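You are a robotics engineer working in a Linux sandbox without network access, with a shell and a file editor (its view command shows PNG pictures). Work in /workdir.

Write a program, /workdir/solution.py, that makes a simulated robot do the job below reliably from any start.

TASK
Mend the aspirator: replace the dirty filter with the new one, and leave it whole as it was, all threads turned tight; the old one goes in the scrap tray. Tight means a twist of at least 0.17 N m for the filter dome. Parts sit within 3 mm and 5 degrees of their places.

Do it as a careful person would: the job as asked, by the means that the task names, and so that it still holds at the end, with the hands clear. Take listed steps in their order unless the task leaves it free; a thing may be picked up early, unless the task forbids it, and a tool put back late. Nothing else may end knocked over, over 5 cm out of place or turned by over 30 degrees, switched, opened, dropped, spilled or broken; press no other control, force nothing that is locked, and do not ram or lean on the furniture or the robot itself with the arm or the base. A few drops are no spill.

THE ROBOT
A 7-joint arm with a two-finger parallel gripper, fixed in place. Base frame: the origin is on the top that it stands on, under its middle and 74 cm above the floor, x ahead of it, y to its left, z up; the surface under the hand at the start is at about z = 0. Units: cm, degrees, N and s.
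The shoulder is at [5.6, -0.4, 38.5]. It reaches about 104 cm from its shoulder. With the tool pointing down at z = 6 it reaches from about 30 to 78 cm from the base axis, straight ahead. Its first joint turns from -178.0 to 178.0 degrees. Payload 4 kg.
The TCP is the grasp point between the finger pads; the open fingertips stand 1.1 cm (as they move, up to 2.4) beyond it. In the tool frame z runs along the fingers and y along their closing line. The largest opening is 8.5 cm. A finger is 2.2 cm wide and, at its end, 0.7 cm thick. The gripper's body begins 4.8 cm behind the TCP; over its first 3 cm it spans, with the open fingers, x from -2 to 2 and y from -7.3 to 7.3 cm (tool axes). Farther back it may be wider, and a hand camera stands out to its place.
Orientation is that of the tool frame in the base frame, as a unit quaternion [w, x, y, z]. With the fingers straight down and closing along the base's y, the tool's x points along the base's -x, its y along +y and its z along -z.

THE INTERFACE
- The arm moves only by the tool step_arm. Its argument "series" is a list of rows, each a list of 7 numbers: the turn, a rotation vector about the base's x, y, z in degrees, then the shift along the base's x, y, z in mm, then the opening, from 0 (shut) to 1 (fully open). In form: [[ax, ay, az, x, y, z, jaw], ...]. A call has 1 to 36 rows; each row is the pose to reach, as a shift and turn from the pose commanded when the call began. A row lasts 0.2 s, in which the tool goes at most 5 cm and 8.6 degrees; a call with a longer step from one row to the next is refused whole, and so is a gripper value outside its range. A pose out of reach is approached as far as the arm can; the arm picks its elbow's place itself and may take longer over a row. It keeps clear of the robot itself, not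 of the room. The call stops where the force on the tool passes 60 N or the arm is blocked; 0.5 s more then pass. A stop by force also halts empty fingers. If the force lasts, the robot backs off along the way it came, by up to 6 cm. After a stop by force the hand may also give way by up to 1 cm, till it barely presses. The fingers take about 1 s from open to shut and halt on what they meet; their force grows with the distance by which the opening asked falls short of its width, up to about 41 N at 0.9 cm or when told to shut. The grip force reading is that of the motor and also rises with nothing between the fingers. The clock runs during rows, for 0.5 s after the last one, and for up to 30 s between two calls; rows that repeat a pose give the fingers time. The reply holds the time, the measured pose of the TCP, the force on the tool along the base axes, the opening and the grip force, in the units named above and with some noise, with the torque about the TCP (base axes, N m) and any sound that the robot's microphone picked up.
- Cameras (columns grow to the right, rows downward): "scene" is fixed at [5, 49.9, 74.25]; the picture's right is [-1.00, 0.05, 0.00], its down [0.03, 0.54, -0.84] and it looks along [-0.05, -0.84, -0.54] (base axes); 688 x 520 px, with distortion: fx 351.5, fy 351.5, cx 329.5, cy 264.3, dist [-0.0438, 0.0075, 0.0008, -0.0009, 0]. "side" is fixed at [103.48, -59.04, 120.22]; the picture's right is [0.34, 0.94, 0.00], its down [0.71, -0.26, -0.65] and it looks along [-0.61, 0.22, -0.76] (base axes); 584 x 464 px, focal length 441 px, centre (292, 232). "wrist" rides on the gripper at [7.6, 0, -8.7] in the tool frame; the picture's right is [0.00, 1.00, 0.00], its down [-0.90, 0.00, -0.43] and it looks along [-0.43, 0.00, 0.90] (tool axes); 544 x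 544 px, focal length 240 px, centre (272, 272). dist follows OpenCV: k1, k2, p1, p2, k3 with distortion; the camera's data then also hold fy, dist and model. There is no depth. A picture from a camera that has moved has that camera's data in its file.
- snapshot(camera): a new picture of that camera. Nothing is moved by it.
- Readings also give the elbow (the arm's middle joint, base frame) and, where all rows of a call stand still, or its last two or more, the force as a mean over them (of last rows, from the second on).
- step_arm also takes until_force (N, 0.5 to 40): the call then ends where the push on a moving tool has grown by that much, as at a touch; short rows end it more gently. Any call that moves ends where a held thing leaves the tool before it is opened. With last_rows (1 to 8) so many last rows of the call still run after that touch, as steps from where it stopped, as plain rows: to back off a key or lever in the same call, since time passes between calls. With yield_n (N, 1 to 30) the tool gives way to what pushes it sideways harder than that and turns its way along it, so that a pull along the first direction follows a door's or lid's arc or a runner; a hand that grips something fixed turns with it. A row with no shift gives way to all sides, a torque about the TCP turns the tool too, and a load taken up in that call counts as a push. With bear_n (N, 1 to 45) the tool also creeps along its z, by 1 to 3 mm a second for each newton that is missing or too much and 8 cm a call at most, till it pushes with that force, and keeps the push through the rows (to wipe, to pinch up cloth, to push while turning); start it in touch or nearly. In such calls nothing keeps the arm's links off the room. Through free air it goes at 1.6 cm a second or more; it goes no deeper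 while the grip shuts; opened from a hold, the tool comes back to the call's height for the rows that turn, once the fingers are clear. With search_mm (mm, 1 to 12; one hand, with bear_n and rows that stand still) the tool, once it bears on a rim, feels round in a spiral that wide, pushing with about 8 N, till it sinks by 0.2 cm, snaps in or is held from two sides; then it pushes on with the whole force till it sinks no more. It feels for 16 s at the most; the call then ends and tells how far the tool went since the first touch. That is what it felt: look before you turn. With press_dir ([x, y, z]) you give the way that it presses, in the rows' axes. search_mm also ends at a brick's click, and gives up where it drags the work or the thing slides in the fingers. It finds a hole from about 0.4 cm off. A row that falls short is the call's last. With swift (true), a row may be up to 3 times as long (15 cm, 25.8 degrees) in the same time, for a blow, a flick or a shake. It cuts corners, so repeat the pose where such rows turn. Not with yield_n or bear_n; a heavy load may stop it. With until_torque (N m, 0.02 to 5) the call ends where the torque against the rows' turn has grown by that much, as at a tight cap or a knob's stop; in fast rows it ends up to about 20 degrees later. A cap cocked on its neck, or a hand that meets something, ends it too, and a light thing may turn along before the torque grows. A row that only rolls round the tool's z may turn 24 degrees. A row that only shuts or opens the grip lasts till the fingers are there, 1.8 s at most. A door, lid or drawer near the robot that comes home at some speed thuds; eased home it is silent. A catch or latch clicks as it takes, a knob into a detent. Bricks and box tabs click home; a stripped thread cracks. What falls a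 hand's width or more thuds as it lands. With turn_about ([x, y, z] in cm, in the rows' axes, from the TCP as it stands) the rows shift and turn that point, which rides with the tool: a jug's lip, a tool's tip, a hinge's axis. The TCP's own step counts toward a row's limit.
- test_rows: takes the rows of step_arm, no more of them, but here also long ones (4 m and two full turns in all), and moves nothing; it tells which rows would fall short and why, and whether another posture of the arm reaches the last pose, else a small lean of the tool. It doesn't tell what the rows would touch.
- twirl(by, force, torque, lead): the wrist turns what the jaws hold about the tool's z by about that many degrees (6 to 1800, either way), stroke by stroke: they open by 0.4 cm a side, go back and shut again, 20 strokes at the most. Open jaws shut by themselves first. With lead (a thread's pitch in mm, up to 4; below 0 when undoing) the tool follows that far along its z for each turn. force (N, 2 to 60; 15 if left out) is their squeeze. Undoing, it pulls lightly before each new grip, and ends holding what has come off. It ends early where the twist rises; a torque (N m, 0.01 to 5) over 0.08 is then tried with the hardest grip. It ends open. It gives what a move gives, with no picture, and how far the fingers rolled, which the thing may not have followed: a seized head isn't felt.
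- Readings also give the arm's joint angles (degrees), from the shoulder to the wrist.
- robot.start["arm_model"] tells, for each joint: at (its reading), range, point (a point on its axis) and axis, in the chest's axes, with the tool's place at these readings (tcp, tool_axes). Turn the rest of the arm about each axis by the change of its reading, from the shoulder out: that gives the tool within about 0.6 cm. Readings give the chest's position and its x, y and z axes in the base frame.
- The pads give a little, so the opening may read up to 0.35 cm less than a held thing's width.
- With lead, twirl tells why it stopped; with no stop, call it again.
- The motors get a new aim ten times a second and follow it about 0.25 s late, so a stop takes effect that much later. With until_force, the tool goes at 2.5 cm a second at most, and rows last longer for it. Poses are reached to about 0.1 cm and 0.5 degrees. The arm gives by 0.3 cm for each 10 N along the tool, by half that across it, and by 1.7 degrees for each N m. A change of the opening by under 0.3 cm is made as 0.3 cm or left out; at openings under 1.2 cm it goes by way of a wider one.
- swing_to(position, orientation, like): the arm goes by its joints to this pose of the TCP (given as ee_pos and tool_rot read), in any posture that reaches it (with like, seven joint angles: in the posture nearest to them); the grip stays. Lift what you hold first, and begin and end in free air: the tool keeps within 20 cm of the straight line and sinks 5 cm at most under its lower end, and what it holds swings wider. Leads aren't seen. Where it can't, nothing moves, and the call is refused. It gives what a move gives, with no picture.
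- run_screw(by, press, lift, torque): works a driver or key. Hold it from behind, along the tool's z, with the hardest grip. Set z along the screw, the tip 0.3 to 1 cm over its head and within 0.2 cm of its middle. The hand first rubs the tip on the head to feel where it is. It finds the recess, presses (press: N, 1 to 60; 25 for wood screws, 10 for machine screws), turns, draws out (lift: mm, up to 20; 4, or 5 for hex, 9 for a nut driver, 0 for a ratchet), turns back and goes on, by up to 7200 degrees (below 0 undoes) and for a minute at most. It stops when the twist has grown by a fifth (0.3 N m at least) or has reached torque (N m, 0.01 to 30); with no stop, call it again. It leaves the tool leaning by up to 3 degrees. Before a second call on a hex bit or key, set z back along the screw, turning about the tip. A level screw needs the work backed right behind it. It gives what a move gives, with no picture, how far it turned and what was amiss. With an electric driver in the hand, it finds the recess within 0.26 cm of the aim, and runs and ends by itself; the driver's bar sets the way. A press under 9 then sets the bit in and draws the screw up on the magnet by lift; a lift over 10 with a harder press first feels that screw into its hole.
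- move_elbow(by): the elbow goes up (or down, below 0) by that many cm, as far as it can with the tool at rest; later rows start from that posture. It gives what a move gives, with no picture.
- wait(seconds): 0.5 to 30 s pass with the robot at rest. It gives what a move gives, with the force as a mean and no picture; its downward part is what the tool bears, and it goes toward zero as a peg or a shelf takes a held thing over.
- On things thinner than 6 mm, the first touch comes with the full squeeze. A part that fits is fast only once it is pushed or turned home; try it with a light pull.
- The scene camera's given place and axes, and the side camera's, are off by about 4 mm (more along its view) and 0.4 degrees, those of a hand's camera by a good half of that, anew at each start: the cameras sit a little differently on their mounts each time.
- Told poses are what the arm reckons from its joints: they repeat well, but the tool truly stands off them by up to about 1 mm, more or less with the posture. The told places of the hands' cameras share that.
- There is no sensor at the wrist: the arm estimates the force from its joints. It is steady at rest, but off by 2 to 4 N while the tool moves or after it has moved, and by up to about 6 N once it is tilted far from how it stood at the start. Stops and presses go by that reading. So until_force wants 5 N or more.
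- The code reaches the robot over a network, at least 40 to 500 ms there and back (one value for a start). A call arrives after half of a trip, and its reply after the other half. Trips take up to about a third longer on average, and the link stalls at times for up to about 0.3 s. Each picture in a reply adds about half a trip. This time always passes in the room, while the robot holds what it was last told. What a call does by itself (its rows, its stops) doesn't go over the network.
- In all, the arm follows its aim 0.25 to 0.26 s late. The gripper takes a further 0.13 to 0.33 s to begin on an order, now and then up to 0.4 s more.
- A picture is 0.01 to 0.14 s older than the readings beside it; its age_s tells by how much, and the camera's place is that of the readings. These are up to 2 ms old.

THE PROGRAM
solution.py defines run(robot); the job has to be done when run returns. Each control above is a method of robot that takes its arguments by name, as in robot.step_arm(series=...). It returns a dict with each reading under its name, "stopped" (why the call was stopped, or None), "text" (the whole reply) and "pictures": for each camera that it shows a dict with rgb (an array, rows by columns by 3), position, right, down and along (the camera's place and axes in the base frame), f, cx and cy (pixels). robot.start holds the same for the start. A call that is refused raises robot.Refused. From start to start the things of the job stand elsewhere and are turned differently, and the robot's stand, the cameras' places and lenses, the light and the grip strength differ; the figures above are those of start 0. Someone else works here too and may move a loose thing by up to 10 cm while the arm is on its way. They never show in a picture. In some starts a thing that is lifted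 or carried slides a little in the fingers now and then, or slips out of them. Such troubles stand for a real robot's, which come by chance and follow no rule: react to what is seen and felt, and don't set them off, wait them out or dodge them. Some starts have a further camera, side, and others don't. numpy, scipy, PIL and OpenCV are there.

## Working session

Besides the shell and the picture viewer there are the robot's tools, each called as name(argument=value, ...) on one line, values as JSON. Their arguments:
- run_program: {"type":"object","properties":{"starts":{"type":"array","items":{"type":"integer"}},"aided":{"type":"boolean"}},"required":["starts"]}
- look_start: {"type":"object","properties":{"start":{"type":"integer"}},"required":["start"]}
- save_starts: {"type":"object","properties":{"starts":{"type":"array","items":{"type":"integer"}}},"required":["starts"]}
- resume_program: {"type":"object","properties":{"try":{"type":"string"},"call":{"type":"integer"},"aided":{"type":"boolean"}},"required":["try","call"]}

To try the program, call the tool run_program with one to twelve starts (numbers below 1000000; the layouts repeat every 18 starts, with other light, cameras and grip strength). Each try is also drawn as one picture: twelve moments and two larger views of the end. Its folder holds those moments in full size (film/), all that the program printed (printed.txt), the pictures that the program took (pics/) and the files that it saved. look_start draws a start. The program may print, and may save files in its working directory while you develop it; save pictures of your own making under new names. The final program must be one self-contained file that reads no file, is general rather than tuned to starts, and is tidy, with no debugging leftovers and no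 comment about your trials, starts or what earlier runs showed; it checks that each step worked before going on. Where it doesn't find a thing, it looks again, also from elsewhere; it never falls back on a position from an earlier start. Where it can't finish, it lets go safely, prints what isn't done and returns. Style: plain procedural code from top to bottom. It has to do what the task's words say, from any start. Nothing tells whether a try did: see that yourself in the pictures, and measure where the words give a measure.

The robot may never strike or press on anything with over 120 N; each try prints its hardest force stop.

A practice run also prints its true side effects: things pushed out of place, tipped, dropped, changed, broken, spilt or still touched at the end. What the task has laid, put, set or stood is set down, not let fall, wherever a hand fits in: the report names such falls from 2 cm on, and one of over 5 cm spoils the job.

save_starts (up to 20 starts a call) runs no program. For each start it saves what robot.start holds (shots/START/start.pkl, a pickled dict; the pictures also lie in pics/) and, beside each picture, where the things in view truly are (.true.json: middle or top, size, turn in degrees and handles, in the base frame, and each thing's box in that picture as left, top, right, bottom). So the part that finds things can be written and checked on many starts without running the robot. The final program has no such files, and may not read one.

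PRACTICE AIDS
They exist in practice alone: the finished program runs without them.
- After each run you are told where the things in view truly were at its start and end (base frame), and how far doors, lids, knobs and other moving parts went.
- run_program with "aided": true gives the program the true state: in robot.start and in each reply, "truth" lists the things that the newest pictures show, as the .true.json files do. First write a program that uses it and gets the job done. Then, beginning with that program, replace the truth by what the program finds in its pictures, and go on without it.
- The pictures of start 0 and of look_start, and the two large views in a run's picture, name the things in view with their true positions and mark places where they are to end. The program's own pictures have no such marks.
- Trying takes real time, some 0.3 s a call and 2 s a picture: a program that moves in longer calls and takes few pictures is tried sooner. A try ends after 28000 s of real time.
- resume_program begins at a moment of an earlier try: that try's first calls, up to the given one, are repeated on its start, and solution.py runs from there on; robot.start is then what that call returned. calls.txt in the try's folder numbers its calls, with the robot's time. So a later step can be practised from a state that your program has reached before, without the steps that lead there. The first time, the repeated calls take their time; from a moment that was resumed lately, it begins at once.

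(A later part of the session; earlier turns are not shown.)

View /workdir/m_scene0.png

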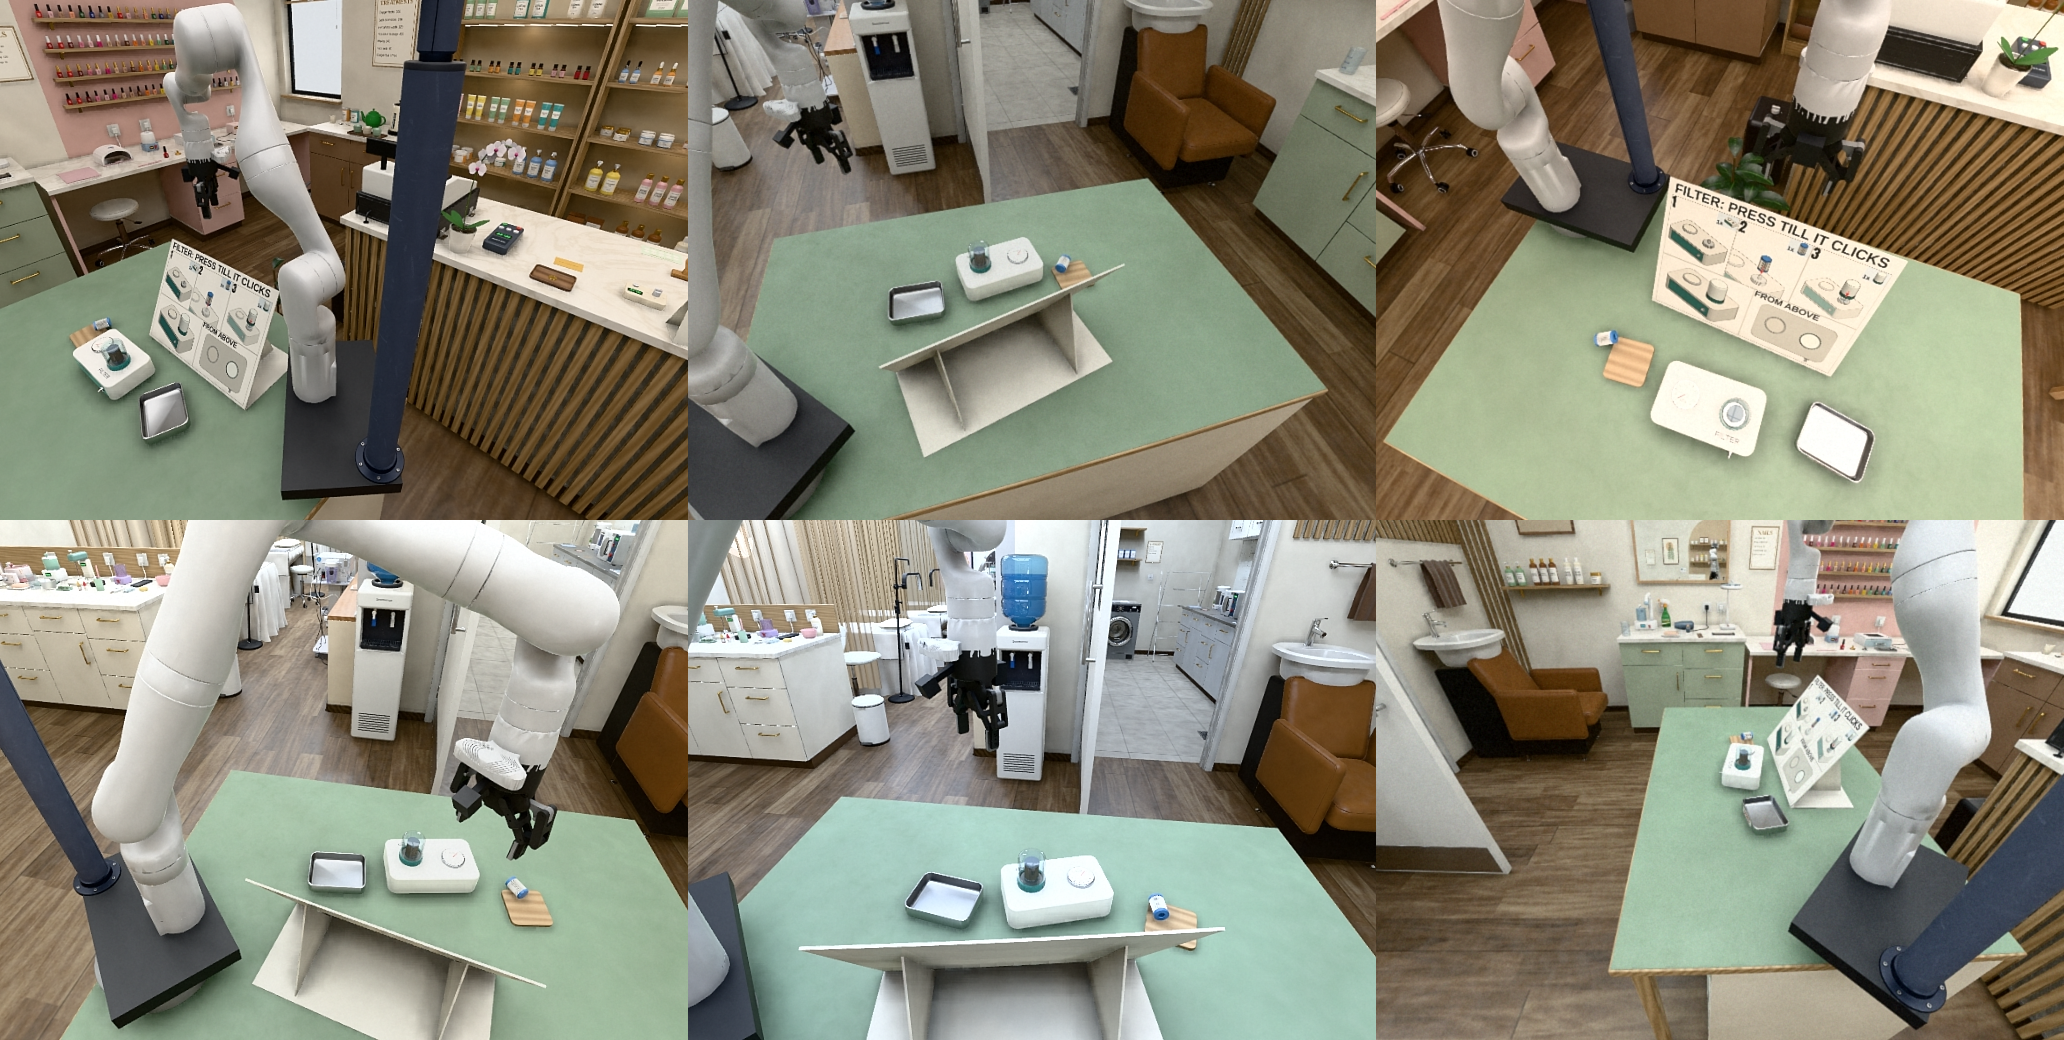

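View /workdir/m_scene1.png

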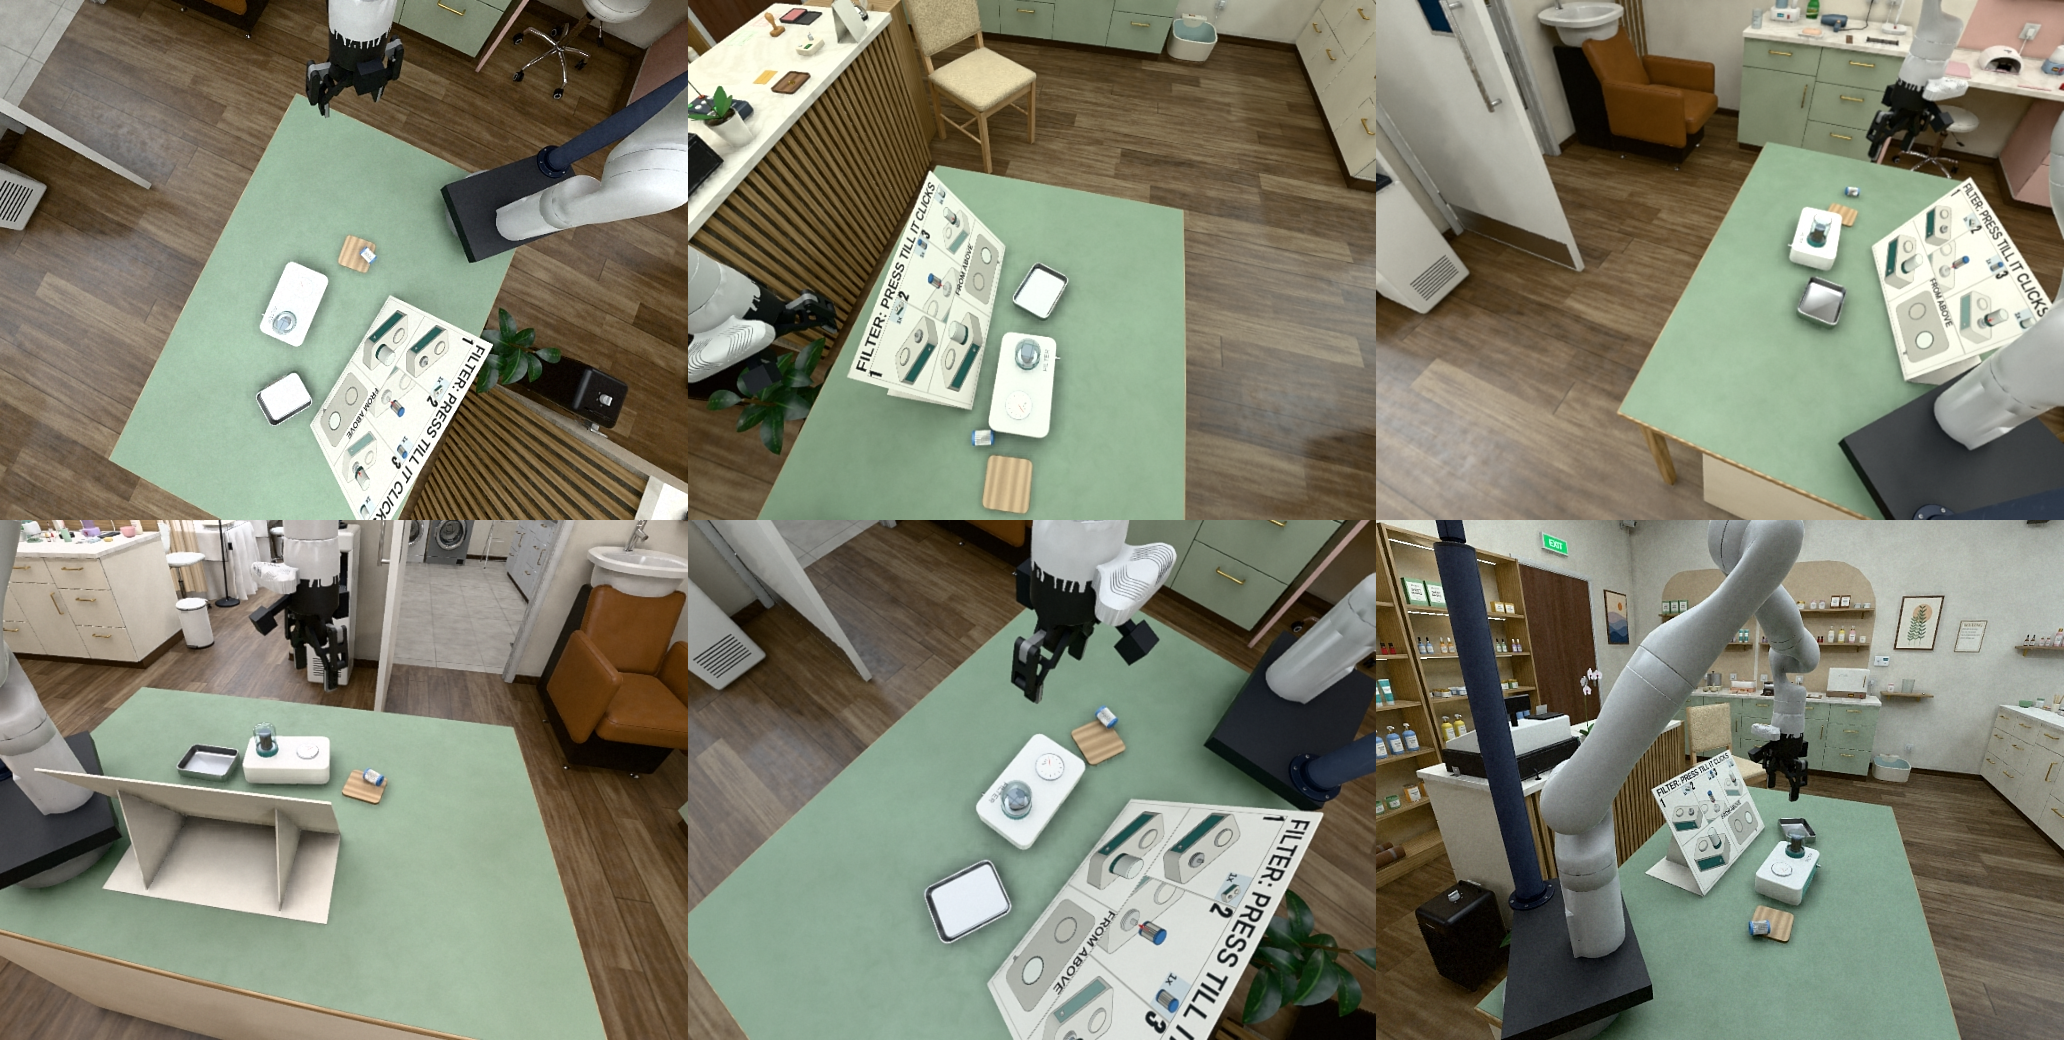

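View /workdir/m_scene2.png

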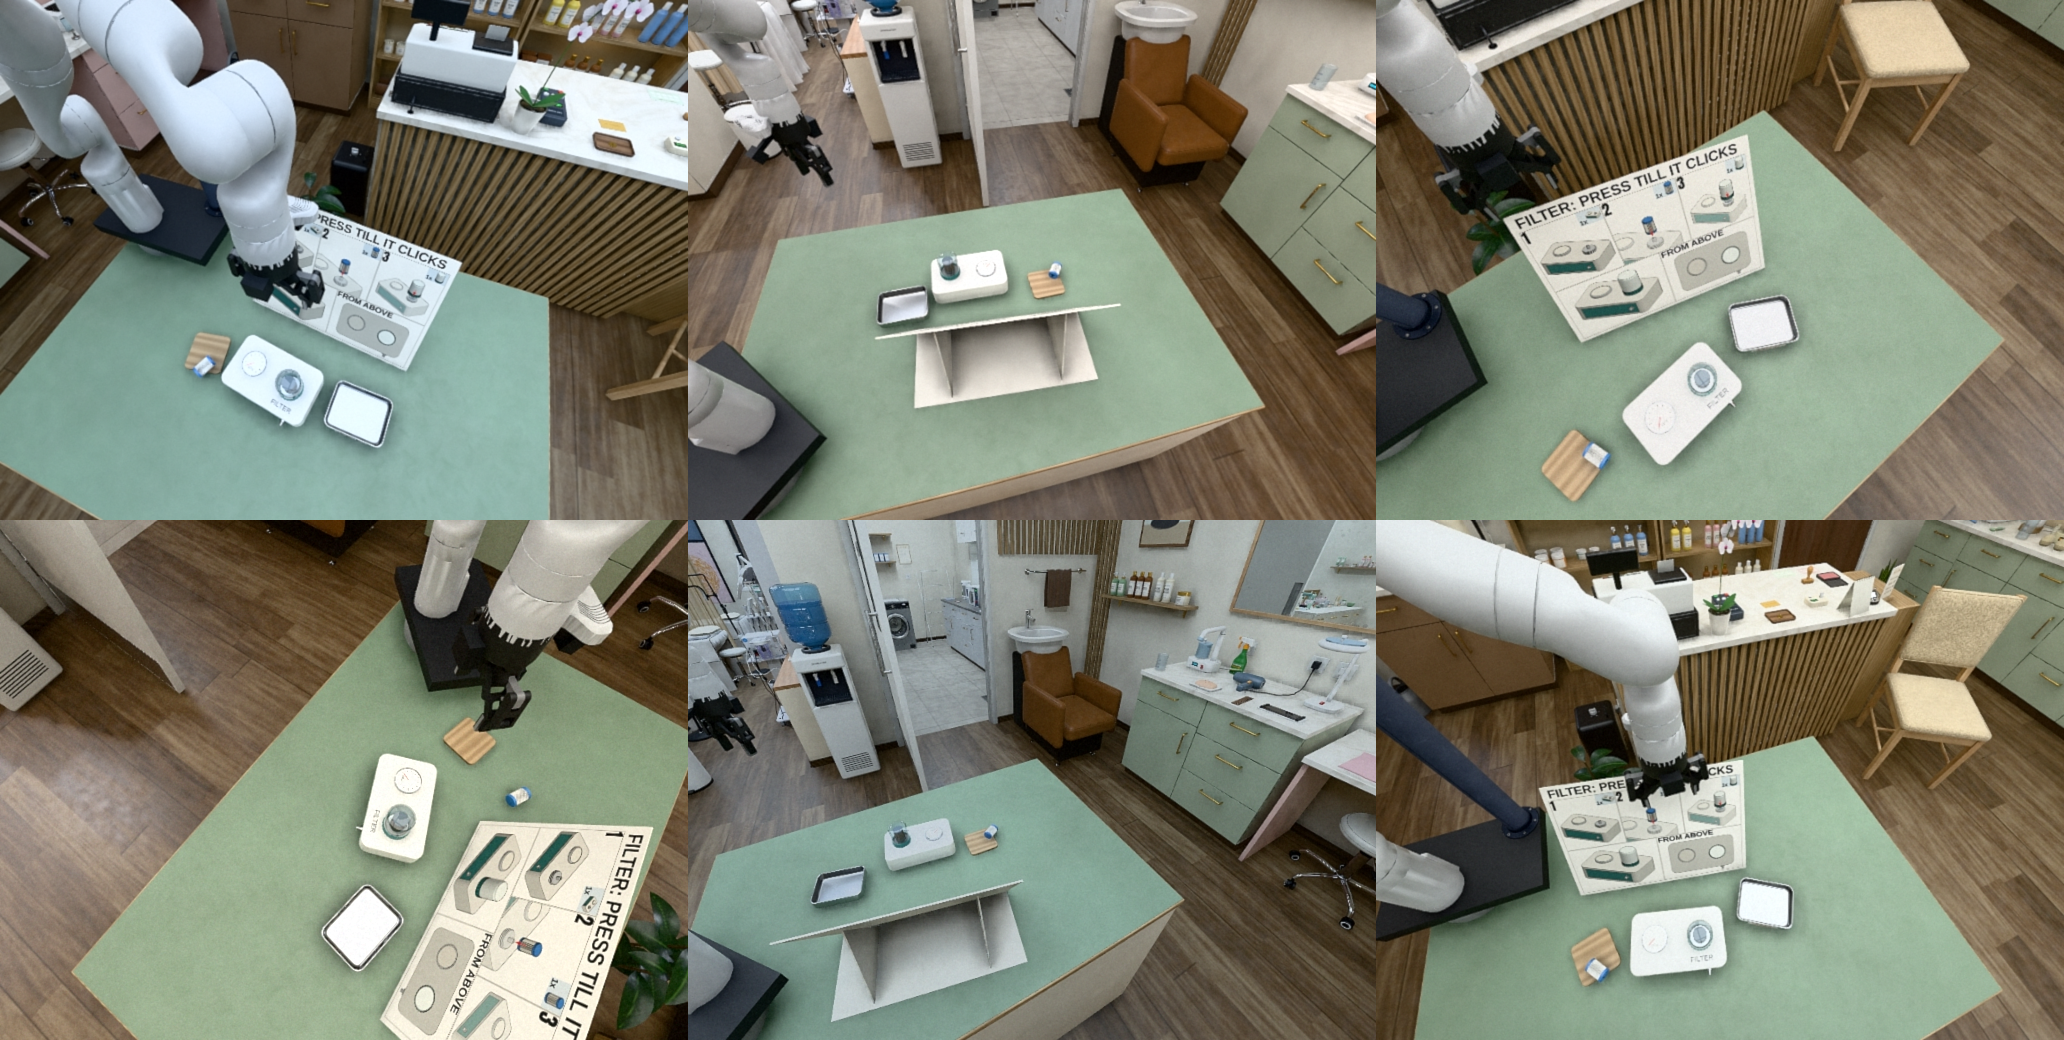

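```bash
cd /workdir; cat > lib.py <<'E'
import numpy as np, cv2, pickle
from scipy.spatial.transform import Rotation as Rot

def quat_R(q):
    return Rot.from_quat([q[1], q[2], q[3], q[0]]).as_matrix()
def R_quat(R):
    q = Rot.from_matrix(R).as_quat()
    return [float(q[3]), float(q[0]), float(q[1]), float(q[2])]
def down(yaw, tilt=0.0):
    R0 = np.diag([-1.0, 1.0, -1.0])
    return Rot.from_euler('z', yaw, degrees=True).as_matrix() @ Rot.from_euler('y', -tilt, degrees=True).as_matrix() @ R0
S = {}
def note(r):
    S['r'] = r
    S['p'] = np.array(r['ee_pos'], float)
    S['R'] = quat_R(r['tool_rot'])
    return r
def rows_to(p, R, jaw, step=4.0, ang=8.0):
    d = np.array(p, float) - S['p']
    rv = Rot.from_matrix(R @ S['R'].T).as_rotvec(degrees=True)
    n = int(max(1, np.ceil(np.linalg.norm(d) / step), np.ceil(np.linalg.norm(rv) / ang)))
    return [[*map(float, rv * k / n), *map(float, d * 10 * k / n), float(jaw)] for k in range(1, n + 1)]
def move(robot, p, R=None, jaw=None, step=4.0, ang=8.0, hold=0, **kw):
    if R is None: R = S['R']
    if jaw is None: jaw = S['jaw']
    S['jaw'] = jaw
    while True:
        rows = rows_to(p, R, jaw, step, ang)
        rows += [rows[-1]] * hold
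        r = note(robot.step_arm(series=rows[:36], **kw))
        if len(rows) <= 36 or r['stopped']: break
    print('move', np.round(p, 2), '->', brief(r))
    return r
def brief(r):
    return ' | '.join(l for l in r['text'].split('\n') if not l.startswith(('chest', 'elbow')))
def snap(robot, cam='wrist'):
    r = robot.snapshot(camera=cam)
    return r
E
cat > ex1.py <<'E'
def run(robot):
    note(robot.start); S['jaw'] = 1.0
    T = {t['name']: t for t in robot.start['truth']}
    print(robot.start['truth'])
    dome = np.array(T['filter dome']['centre']); nf = np.array(T['new filter']['centre'])
    move(robot, S['p'] + [0, 0, 6])
    r = move(robot, [dome[0], dome[1], 40], down(0))
    print(r['text'], r.keys(), r['pictures'].keys())
    snap(robot)
    move(robot, [dome[0], dome[1], 24], down(0)); snap(robot)
    move(robot, [dome[0], dome[1], 16], down(0)); snap(robot)
    move(robot, [dome[0]+8, dome[1]+10, 22], down(-70, 20)); snap(robot)
    move(robot, [dome[0]+8, dome[1]+8, 22], down(-130, 35)); snap(robot)
    move(robot, [dome[0]+1, dome[1]+1, 15], down(-130, 35)); snap(robot)
    move(robot, [dome[0]+8, dome[1]+8, 26], down(-60, 0))
    move(robot, [nf[0], nf[1], 22], down(-64)); snap(robot)
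    move(robot, [nf[0], nf[1], 8], down(-64)); snap(robot)
    move(robot, [nf[0], nf[1], 8], down(26)); snap(robot)
    move(robot, [nf[0], nf[1], 8], down(-154)); snap(robot)
    move(robot, [nf[0], nf[1], 22], down(-64))
E
cat lib.py ex1.py > solution.py
```

```text
(no output)
```

run_program(starts=[0], aided=true)

```text
start 0: the program ran to its end; ended at 33 s after 23 calls; force stops 0; side effects: none; picture: runs/002_start0/film.png
truly, at the start (base frame, cm): aspirator middle [59.4, -15.1, 4.2], turned 141.0 degrees; new filter middle [70.0, -31.7, 2.3], turned -154.0 degrees; filter dome middle [55.3, -12.5, 9.1], turned 141.0 degrees; dirty filter middle [55.3, -12.5, 9.1], turned 141.0 degrees; scrap tray top [41.4, -1.0, 0.4], turned 115.0 degrees; filter leaflet middle [32.7, -22.1, 13.3], turned 140.0 degrees
truly, at the end (base frame, cm): aspirator middle [59.4, -15.1, 4.2], turned 141.0 degrees; new filter middle [70.0, -31.7, 2.3], turned -154.0 degrees; filter dome middle [55.3, -12.5, 9.1], turned 141.0 degrees; dirty filter middle [55.3, -12.5, 9.1], turned 141.0 degrees; scrap tray top [41.4, -1.0, 0.4], turned 115.0 degrees; filter board middle [73.1, -28.7, 0.5], turned 136.0 degrees; filter leaflet middle [32.7, -22.1, 13.3], turned 140.0 degrees
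er); short by 0.9 cm and 7.0 degrees) | joints allow a turn about the tool's z of: [0.0, -360.0]
move [63.3 -4.5 26. ] -> time: 17.1 | ee_pos: [61.08, -5.31, 20.38] | tool_rot: [0.105, 0.416, 0.9, -0.073] | force: [-1.6, 0.5, 0.5] | moment: [-0.15, -0.14, -0.16] | grip_width: 8.52 | grasp_force: 0.1 | joint angles: [37.9, 90.2, 114.8, 91.8, -88.0, 100.1, -175.3] | out of reach, approached as far as the arm can: row 1 (row 1: joint 7 at its end (1 is at the shoulder); short by 2.0 cm and 6.0 degrees) | joints allow a turn about the tool's z of: [0.0, -350.0]
move [ 70.  -31.7  22. ] -> time: 18.1 | ee_pos: [62.06, -8.39, 20.48] | tool_rot: [0.09, 0.428, 0.897, -0.064] | force: [-0.9, 1.7, 0.7] | moment: [-0.15, -0.19, -0.11] | grip_width: 8.52 | grasp_force: 0.1 | joint angles: [33.5, 86.3, 109.8, 87.8, -85.7, 97.3, -175.3] | out of reach, approached as far as the arm can: row 1 (row 1: joint 7 at its end (1 is at the shoulder); short by 0.8 cm and 1.0 degrees) | joints allow a turn about the tool's z of: [0.0, -350.0]
move [ 70.  -31.7   8. ] -> time: 19.6 | ee_pos: [62.59, -9.79, 19.55] | tool_rot: [0.083, 0.432, 0.896, -0.059] | force: [0.0, 0.4, 0.7] | moment: [-0.06, 0.12, -0.19] | grip_width: 8.52 | grasp_force: 0.1 | joint angles: [29.9, 89.8, 113.2, 86.0, -90.4, 101.6, -175.3] | out of reach, approached as far as the arm can: row 1 (row 1: joint 7 at its end (1 is at the shoulder); short by 2.1 cm and 2.0 degrees) | joints allow a turn about the tool's z of: [0.0, -350.0]
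move [ 70.  -31.7   8. ] -> time: 23.0 | ee_pos: [70.03, -31.68, 7.95] | tool_rot: [-0.001, -0.225, 0.974, 0.001] | force: [-0.9, 0.3, 0.5] | moment: [-0.14, 0.0, -0.07] | grip_width: 8.52 | grasp_force: 0.1 | joint angles: [-13.2, 90.7, 99.8, 28.7, -98.9, 94.2, -112.5] | joints allow a turn about the tool's z of: [60.0, -290.0]
move [ 70.  -31.7   8. ] -> time: 28.8 | ee_pos: [70.06, -31.74, 7.99] | tool_rot: [-0.002, 0.974, 0.226, -0.002] | force: [-0.8, -0.4, 1.2] | moment: [0.22, -0.04, -0.04] | grip_width: 8.52 | grasp_force: 0.2 | joint angles: [-13.9, 91.9, 106.0, 27.7, -105.1, 96.0, 66.6] | joints allow a turn about the tool's z of: [240.0, -110.0]
move [ 70.  -31.7  22. ] -> time: 32.5 | ee_pos: [69.92, -31.74, 22.09] | tool_rot: [0.0, 0.53, 0.848, 0.003] | force: [-2.1, 0.5, -1.1] | moment: [-0.08, -0.29, -0.2] | grip_width: 8.52 | grasp_force: 0.1 | joint angles: [-18.1, 80.0, 110.4, 17.6, -106.9, 105.6, 151.1] | joints allow a turn about the tool's z of: [320.0, -20.0]
```

```bash
cd /workdir; ls runs/002_start0 runs/002_start0/*/; cut -c1-900 runs/002_start0/printed.txt | head -30; cat runs/002_start0/calls.txt | cut -c1-200
```

```text
runs/002_start0:
calls.txt
film
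film.png
pics
printed.txt
solution.py

runs/002_start0/film/:
00_0s.png
01_7s.png
02_7s.png
03_13s.png
04_13s.png
05_18s.png
06_18s.png
07_23s.png
08_23s.png
09_29s.png
10_29s.png
11_33s.png

runs/002_start0/pics/:
000_scene.json
000_scene.png
000_side.json
000_side.png
000_wrist.json
000_wrist.png
003_wrist.json
003_wrist.png
006_wrist.json
006_wrist.png
008_wrist.json
008_wrist.png
011_wrist.json
011_wrist.png
013_wrist.json
013_wrist.png
015_wrist.json
015_wrist.png
019_wrist.json
019_wrist.png
021_wrist.json
021_wrist.png
023_wrist.json
023_wrist.png
027_wrist.json
027_wrist.png
[{'name': 'aspirator', 'centre': [59.4, -15.1, 4.2], 'size': [20.0, 13.2, 8.4], 'yaw': 141.0, 'tilt': 0, 'foot_top_z': [0.0, 8.4]}, {'name': 'new filter', 'centre': [70.0, -31.7, 2.3], 'size': [2.8, 2.8, 4.2], 'yaw': -154.0, 'tilt': 90, 'foot_top_z': [0.9, 3.7]}, {'name': 'filter dome', 'centre': [55.3, -12.5, 9.1], 'size': [5.3, 5.2, 6.6], 'yaw': 141.0, 'tilt': 0, 'foot_top_z': [5.8, 12.4]}, {'name': 'dirty filter', 'centre': [55.3, -12.5, 9.1], 'size': [2.8, 2.8, 4.2], 'yaw': 141.0, 'tilt': 0, 'foot_top_z': [7.0, 11.2]}, {'name': 'scrap tray', 'top': [41.4, -1.0, 0.4], 'size': [12.4, 9.4], 'yaw': 115.0}, {'name': 'filter leaflet', 'centre': [32.7, -22.1, 13.3], 'size': [42.0, 19.3, 26.5], 'yaw': 140.0, 'tilt': 0, 'foot_top_z': [0.0, 26.5]}]
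move [ 33.71 -42.81  40.19] -> time: 1.1 | ee_pos: [33.69, -42.86, 40.24] | tool_rot: [0.0, 0.0, 1.0, -0.001] | force: [-1.8, -0.5, -1.3] | moment: [0.09, -0.22, -0.03] | grip_width: 8.52 | grasp_force: 0.1 | joint angles: [-47.4, 28.4, 17.1, 70.4, -8.1, 82.3, -116.4] | joints allow a turn about the tool's z of: [90.0, -340.0]
move [ 55.3 -12.5  40. ] -> time: 4.6 | ee_pos: [55.32, -12.55, 39.97] | tool_rot: [0.0, 0.0, 1.0, 0.001] | force: [-1.4, 0.1, -0.3] | moment: [-0.09, -0.23, -0.03] | grip_width: 8.52 | grasp_force: 0.0 | joint angles: [-8.1, 28.0, 11.0, 70.9, -5.2, 81.6, -161.4] | joints allow a turn about the tool's z of: [20.0, -360.0]
time: 4.6
ee_pos: [55.32, -12.55, 39.97]
tool_rot: [0.0, 0.0, 1.0, 0.001]
force: [-1.4, 0.1, -0.3]
moment: [-0.09, -0.23, -0.03]
grip_width: 8.52
grasp_force: 0.0
joint angles: [-8.1, 28.0, 11.0, 70.9, -5.2, 81.6, -161.4]
elbow: [25.61, -3.3, 75.6]
joints allow a turn about the tool's z of: [20.0, -360.0]
chest position: [0.01, -0.02, 38.47]
chest axes: [[1.0, 0.0, 0.0], [0.0, 1.0, 0.0], [0.0, 0.0, 1.0]] dict_keys(['stopped', 'text', 'time', 'ee_pos', 'tool_rot', 'force', 'moment', 'grip_width', 'grasp_force', 'joint angles', 'elbow', "joints allow a turn about the tool's z of", 'chest position', 'chest axes', 'truth', 'pictures']) dict_keys([])
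move [ 55.3 -12.5  24. ] -> time: 7.5 | ee_pos: [55.33, -12.41, 23.95] | tool_rot: [0.0, 0.0, 1.0, 0.0] | force: [-1.0, -0.8, -0.4] | moment: [0.04, -0.11, -0.11] | grip_width: 8.52 | grasp_force: 0.2 | joint angles: [-8.4, 36.2, 9.6, 88.1, -6.8, 56.4, -160.1] | joints allow a turn about the tool's z of: [60.0, -360.0]
move [ 55.3 -12.5  16. ] -> time: 9.1 | ee_pos: [55.24, -12.51, 16.01] | tool_rot: [0.0, 0.0, 1.0, 0.0] | force: [-0.1, -1.2, 0.5] | moment: [0.24, 0.04, -0.03] | grip_width: 8.52 | grasp_force: 0.1 | joint angles: [-9.4, 43.0, 8.1, 92.4, -7.8, 45.2, -159.2] | joints allow a turn about the tool's z of: [60.0, -360.0]
move [63.3 -2.5 22. ] -> time: 12.8 | ee_pos: [61.05, -5.29, 20.28] | tool_rot: [0.106, 0.416, 0.9, -0.072] | force: [-1.1, 0.9, 0.3] | moment: [-0.25, -0.13, -0.12] | grip_width: 8.52 | grasp_force: 0.0 | joint angles: [39.4, 86.1, 109.0, 91.9, -83.9, 94.1, -175.4] | out of reach, approached as far as the arm can: row 8 (row 8: joint 7 at its end (1 is at the shoulder); short by 1.2 cm and 6.0 degrees) | joints allow a turn about the tool's z of: [0.0, -360.0]
move [63.3 -4.5 22. ] -> time: 14.3 | ee_pos: [61.03, -5.34, 20.28] | tool_rot: [0.106, 0.416, 0.9, -0.072] | force: [-0.9, 0.8, 0.3] | moment: [-0.24, -0.1, -0.12] | grip_width: 8.52 | grasp_force: 0.1 | joint angles: [39.4, 86.1, 108.9, 91.9, -83.8, 94.1, -175.4] | out of reach, approached as far as the arm can: row 1 (row 1: joint 7 at its end (1 is at the shoulder); short by 0.3 cm and 7.0 degrees) | joints allow a turn about the tool's z of: [0.0, -360.0]
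move [ 56.3 -11.5  15. ] -> time: 15.7 | ee_pos: [61.03, -5.34, 20.28] | tool_rot: [0.106, 0.416, 0.9, -0.072] | force: [-0.9, 0.8, 0.4] | moment: [-0.24, -0.12, -0.15] | grip_width: 8.52 | grasp_force: 0.1 | joint angles: [39.4, 86.1, 108.9, 91.9, -83.8, 94.1, -175.4] | out of reach, approached as far as the arm can: row 1 (row 1: joint 7 at its end (1 is at the shoulder); short by 0.9 cm and 7.0 degrees) | joints allow a turn about the tool's z of: [0.0, -360.0]
move [63.3 -4.5 26. ] -> time: 17.1 | ee_pos: [61.08, -5.31, 20.38] | tool_rot: [0.105, 0.416, 0.9, -0.073] | force: [-1.6, 0.5, 0.5] | moment: [-0.15, -0.14, -0.16] | grip_width: 8.52 | grasp_force: 0.1 | joint angles: [37.9, 90.2, 114.8, 91.8, -88.0, 100.1, -175.3] | out of reach, approached as far as the arm can: row 1 (row 1: joint 7 at its end (1 is at the shoulder); short by 2.0 cm and 6.0 degrees) | joints allow a turn about the tool's z of: [0.0, -350.0]
move [ 70.  -31.7  22. ] -> time: 18.1 | ee_pos: [62.06, -8.39, 20.48] | tool_rot: [0.09, 0.428, 0.897, -0.064] | force: [-0.9, 1.7, 0.7] | moment: [-0.15, -0.19, -0.11] | grip_width: 8.52 | grasp_force: 0.1 | joint angles: [33.5, 86.3, 109.8, 87.8, -85.7, 97.3, -175.3] | out of reach, approached as far as the arm can: row 1 (row 1: joint 7 at its end (1 is at the shoulder); short by 0.8 cm and 1.0 degrees) | joints allow a turn about the tool's z of: [0.0, -350.0]
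move [ 70.  -31.7   8. ] -> time: 19.6 | ee_pos: [62.59, -9.79, 19.55] | tool_rot: [0.083, 0.432, 0.896, -0.059] | force: [0.0, 0.4, 0.7] | moment: [-0.06, 0.12, -0.19] | grip_width: 8.52 | grasp_force: 0.1 | joint angles: [29.9, 89.8, 113.2, 86.0, -90.4, 101.6, -175.3] | out of reach, approached as far as the arm can: row 1 (row 1: joint 7 at its end (1 is at the shoulder); short by 2.1 cm and 2.0 degrees) | joints allow a turn about the tool's z of: [0.0, -350.0]
move [ 70.  -31.7   8. ] -> time: 23.0 | ee_pos: [70.03, -31.68, 7.95] | tool_rot: [-0.001, -0.225, 0.974, 0.001] | force: [-0.9, 0.3, 0.5] | moment: [-0.14, 0.0, -0.07] | grip_width: 8.52 | grasp_force: 0.1 | joint angles: [-13.2, 90.7, 99.8, 28.7, -98.9, 94.2, -112.5] | joints allow a turn about the tool's z of: [60.0, -290.0]
move [ 70.  -31.7   8. ] -> time: 28.8 | ee_pos: [70.06, -31.74, 7.99] | tool_rot: [-0.002, 0.974, 0.226, -0.002] | force: [-0.8, -0.4, 1.2] | moment: [0.22, -0.04, -0.04] | grip_width: 8.52 | grasp_force: 0.2 | joint angles: [-13.9, 91.9, 106.0, 27.7, -105.1, 96.0, 66.6] | joints allow a turn about the tool's z of: [240.0, -110.0]
move [ 70.  -31.7  22. ] -> time: 32.5 | ee_pos: [69.92, -31.74, 22.09] | tool_rot: [0.0, 0.53, 0.848, 0.003] | force: [-2.1, 0.5, -1.1] | moment: [-0.08, -0.29, -0.2] | grip_width: 8.52 | grasp_force: 0.1 | joint angles: [-18.1, 80.0, 110.4, 17.6, -106.9, 105.6, 151.1] | joints allow a turn about the tool's z of: [320.0, -20.0]
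1 1.1 s step_arm
2 4.6 s step_arm
3 5.0 s snapshot
4 7.5 s step_arm
5 7.8 s snapshot
6 9.1 s step_arm
7 9.5 s snapshot
8 12.8 s step_arm
9 13.1 s snapshot
10 14.3 s step_arm
11 14.6 s snapshot
12 15.7 s step_arm
13 16.0 s snapshot
14 17.1 s step_arm
15 18.1 s step_arm
16 18.5 s snapshot
17 19.6 s step_arm
18 20.0 s snapshot
19 23.0 s step_arm
20 23.3 s snapshot
21 28.8 s step_arm
22 29.1 s snapshot
23 32.5 s step_arm
```

View /workdir/runs/002_start0/film.png

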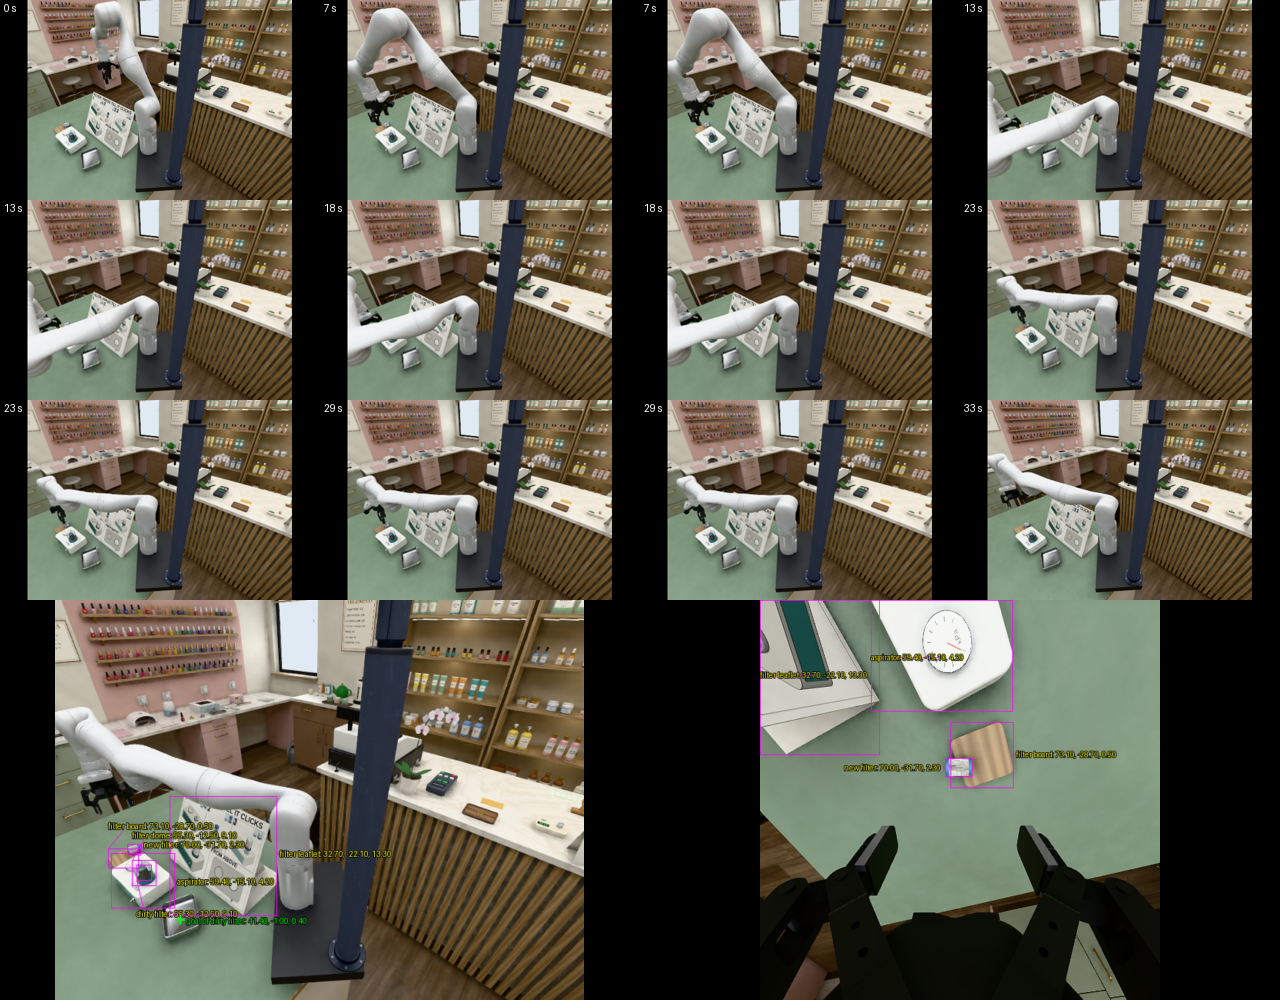

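```bash
cd /workdir; cat > mont.py <<'E'
import sys
from PIL import Image
# usage: mont.py out cols scale [crop x0,y0,x1,y1|-] files...
out, cols, sc, crop = sys.argv[1], int(sys.argv[2]), float(sys.argv[3]), sys.argv[4]
ims=[Image.open(f).convert('RGB') for f in sys.argv[5:]]
if crop!='-': ims=[i.crop(tuple(map(int,crop.split(',')))) for i in ims]
ims=[i.resize((int(i.width*sc),int(i.height*sc)),Image.LANCZOS) for i in ims]
w=max(i.width for i in ims);h=max(i.height for i in ims)
M=Image.new('RGB',(w*cols,h*((len(ims)+cols-1)//cols)))
for k,i in enumerate(ims): M.paste(i,((k%cols)*w,(k//cols)*h))
M.save(out)
E
P=runs/002_start0/pics; python3 mont.py a.png 3 1.2 - $P/003_wrist.png $P/006_wrist.png $P/008_wrist.png $P/019_wrist.png $P/021_wrist.png $P/023_wrist.png
```

```text
(no output)
```

View /workdir/a.png

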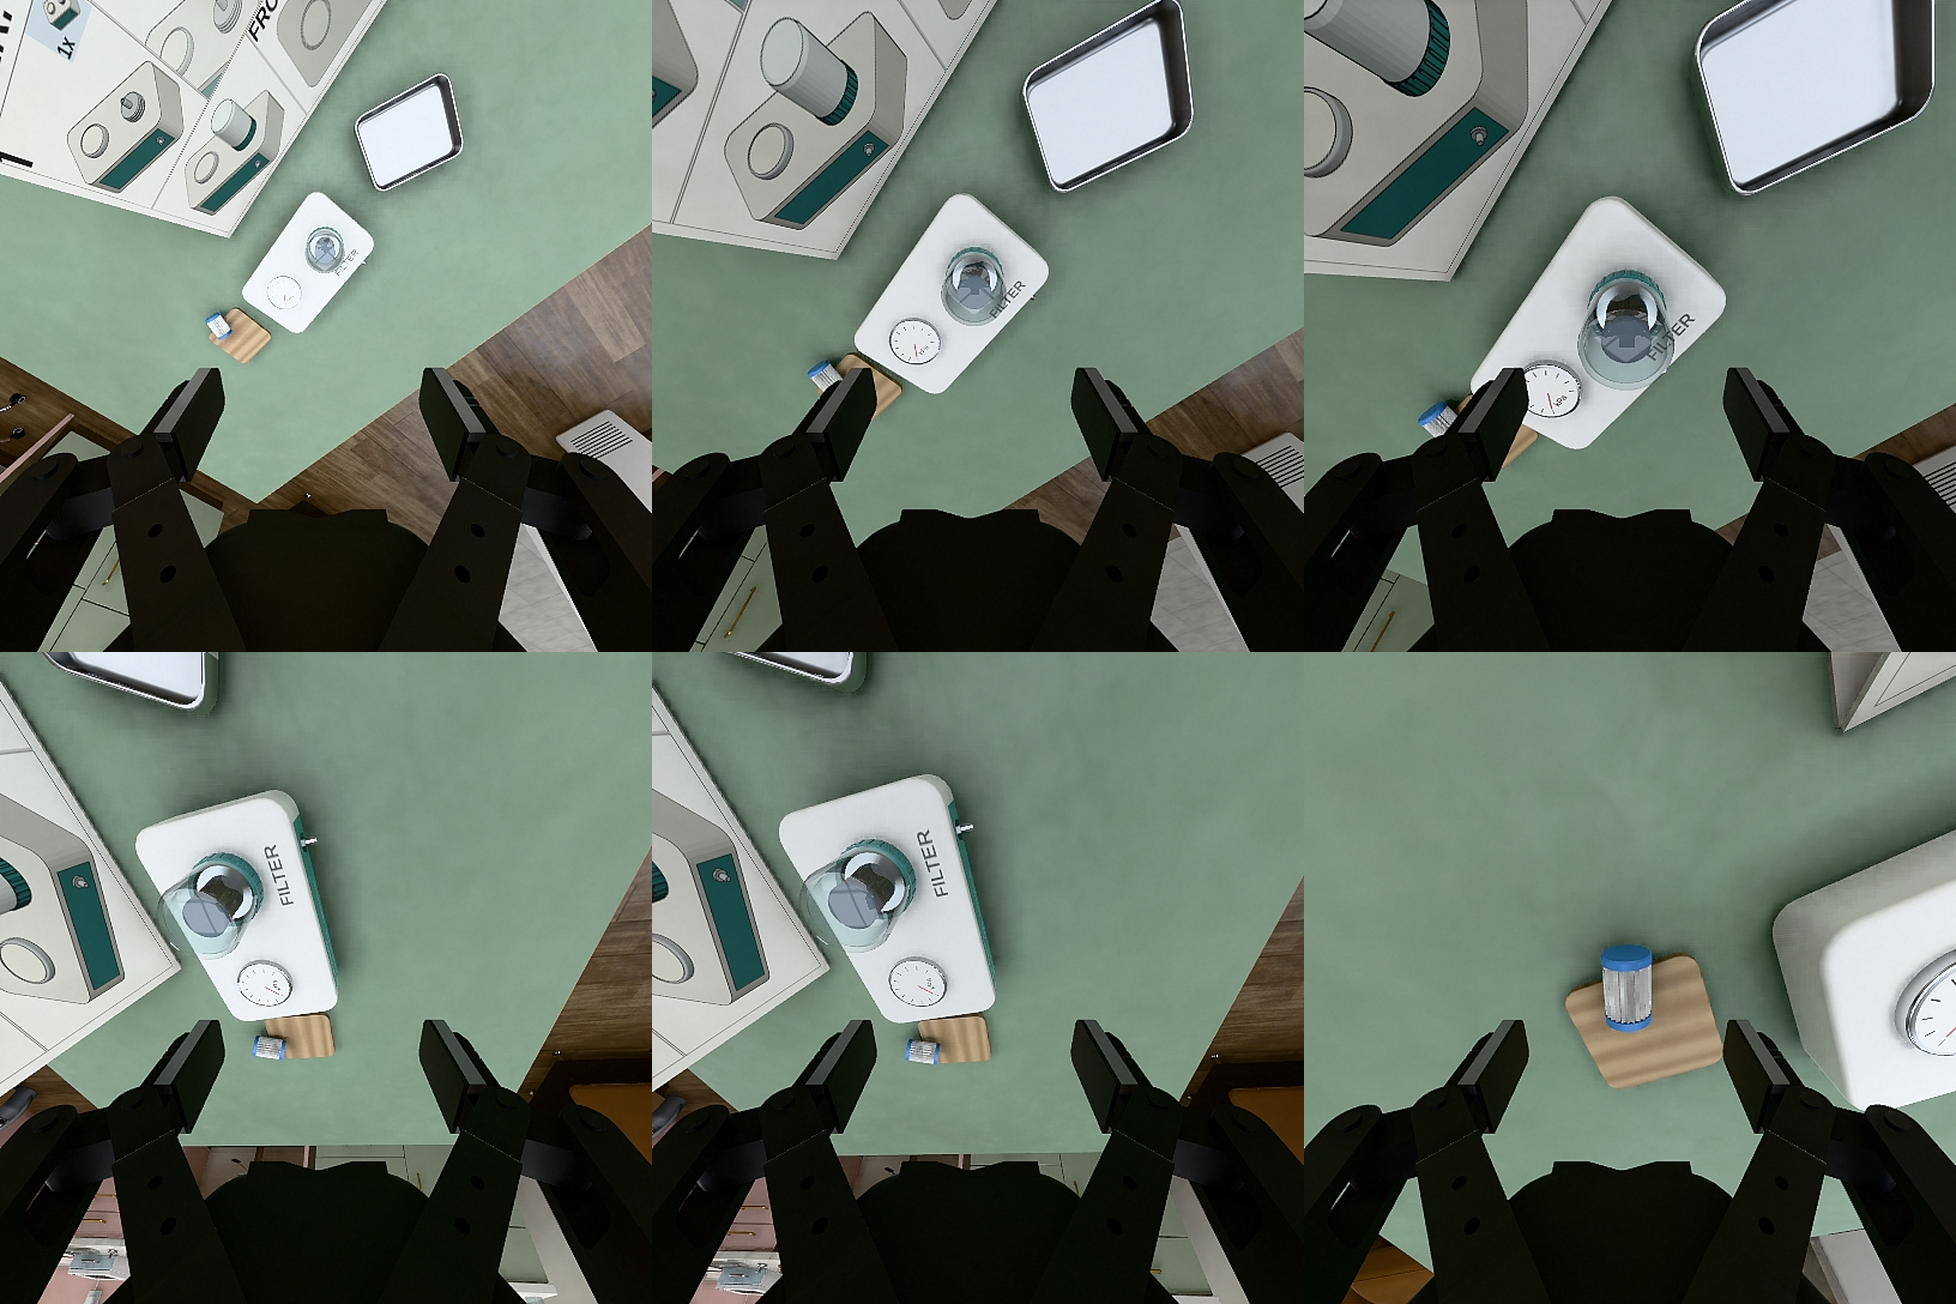

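```bash
cd /workdir; cat > kin.py <<'E'
import numpy as np, pickle
from scipy.spatial.transform import Rotation as Rot
def load(s):
    return pickle.load(open(f'/workdir/shots/{s}/start.pkl','rb'))
def fk(m, chest, q):
    R=np.eye(3); t=np.zeros(3); pts=[]; axs=[]
    for i in range(7):
        a=R@np.array(m['axis'][i]); a/=np.linalg.norm(a); p=R@np.array(m['point'][i])+t
        pts.append(p+chest); axs.append(a)
        Ri=Rot.from_rotvec(a*np.radians(q[i]-m['at'][i])).as_matrix()
        R=Ri@R; t=Ri@(t-p)+p
    return R@np.array(m['tcp'])+t+chest, R@np.array(m['tool_axes']).T, np.array(pts), np.array(axs)
if __name__=='__main__':
    np.set_printoptions(precision=2,suppress=True)
    for s in (0,2,6):
        d=load(s); m=d['arm_model']; c=np.array(d['chest position'])
        p,R,pts,axs=fk(m,c,np.zeros(7)); print(p,'\n',R,'\n',pts,'\n',axs)
    d=load(0); m=d['arm_model']; c=np.array(d['chest position'])
    print(fk(m,c,[-13.9, 91.9, 106.0, 27.7, -105.1, 96.0, 66.6])[:2])
    print(fk(m,c,[0, 40, 0, 80, 0, 60, 0])[:2])
    print(fk(m,c,[0, 40, 0, 80, 0, 60, 30])[:2])
E
python3 kin.py
```

```text
[  5.99   0.11 142.94] 
 [[-1. -0.  0.]
 [ 0. -1. -0.]
 [ 0. -0.  1.]] 
 [[  6.01  -0.02  25.64]
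 [  6.01  -0.56  38.47]
 [  6.01  -1.2   59.51]
 [  6.    -0.56  80.55]
 [  6.     0.08 101.4 ]
 [  6.     0.1  111.99]
 [  5.99   0.12 128.74]] 
 [[ 0.  0.  1.]
 [ 0.  1.  0.]
 [ 0.  0. -1.]
 [ 0.  1. -0.]
 [ 0. -0. -1.]
 [ 0.  1.  0.]
 [-0.  0. -1.]]
[  5.97   0.15 142.93] 
 [[-1. -0. -0.]
 [ 0. -1. -0.]
 [-0. -0.  1.]] 
 [[  5.99   0.01  25.64]
 [  5.99  -0.53  38.47]
 [  5.99  -1.17  59.51]
 [  5.99  -0.52  80.54]
 [  5.98   0.11 101.39]
 [  5.98   0.13 111.98]
 [  5.97   0.14 128.73]] 
 [[ 0.  0.  1.]
 [ 0.  1.  0.]
 [ 0.  0. -1.]
 [ 0.  1.  0.]
 [ 0.  0. -1.]
 [ 0.  1.  0.]
 [ 0.  0. -1.]]
[  6.     0.14 142.96] 
 [[-1. -0. -0.]
 [ 0. -1.  0.]
 [-0.  0.  1.]] 
 [[  6.     0.    25.66]
 [  6.    -0.54  38.49]
 [  5.99  -1.18  59.53]
 [  6.    -0.54  80.57]
 [  6.     0.1  101.41]
 [  6.     0.12 112.01]
 [  6.     0.14 128.75]] 
 [[ 0.  0.  1.]
 [-0.  1.  0.]
 [-0.  0. -1.]
 [ 0.  1. -0.]
 [ 0. -0. -1.]
 [ 0.  1. -0.]
 [ 0. -0. -1.]]
(array([ 70.07, -31.81,   8.  ]), array([[ 0.9 ,  0.44, -0.  ],
       [ 0.44, -0.9 ,  0.  ],
       [-0.  , -0.01, -1.  ]]))
(array([60.28,  0.11, 24.04]), array([[ 1., -0., -0.],
       [-0., -1., -0.],
       [-0.,  0., -1.]]))
(array([60.29,  0.11, 24.04]), array([[ 0.87,  0.5 , -0.  ],
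       [ 0.5 , -0.87, -0.  ],
       [-0.  ,  0.  , -1.  ]]))
```

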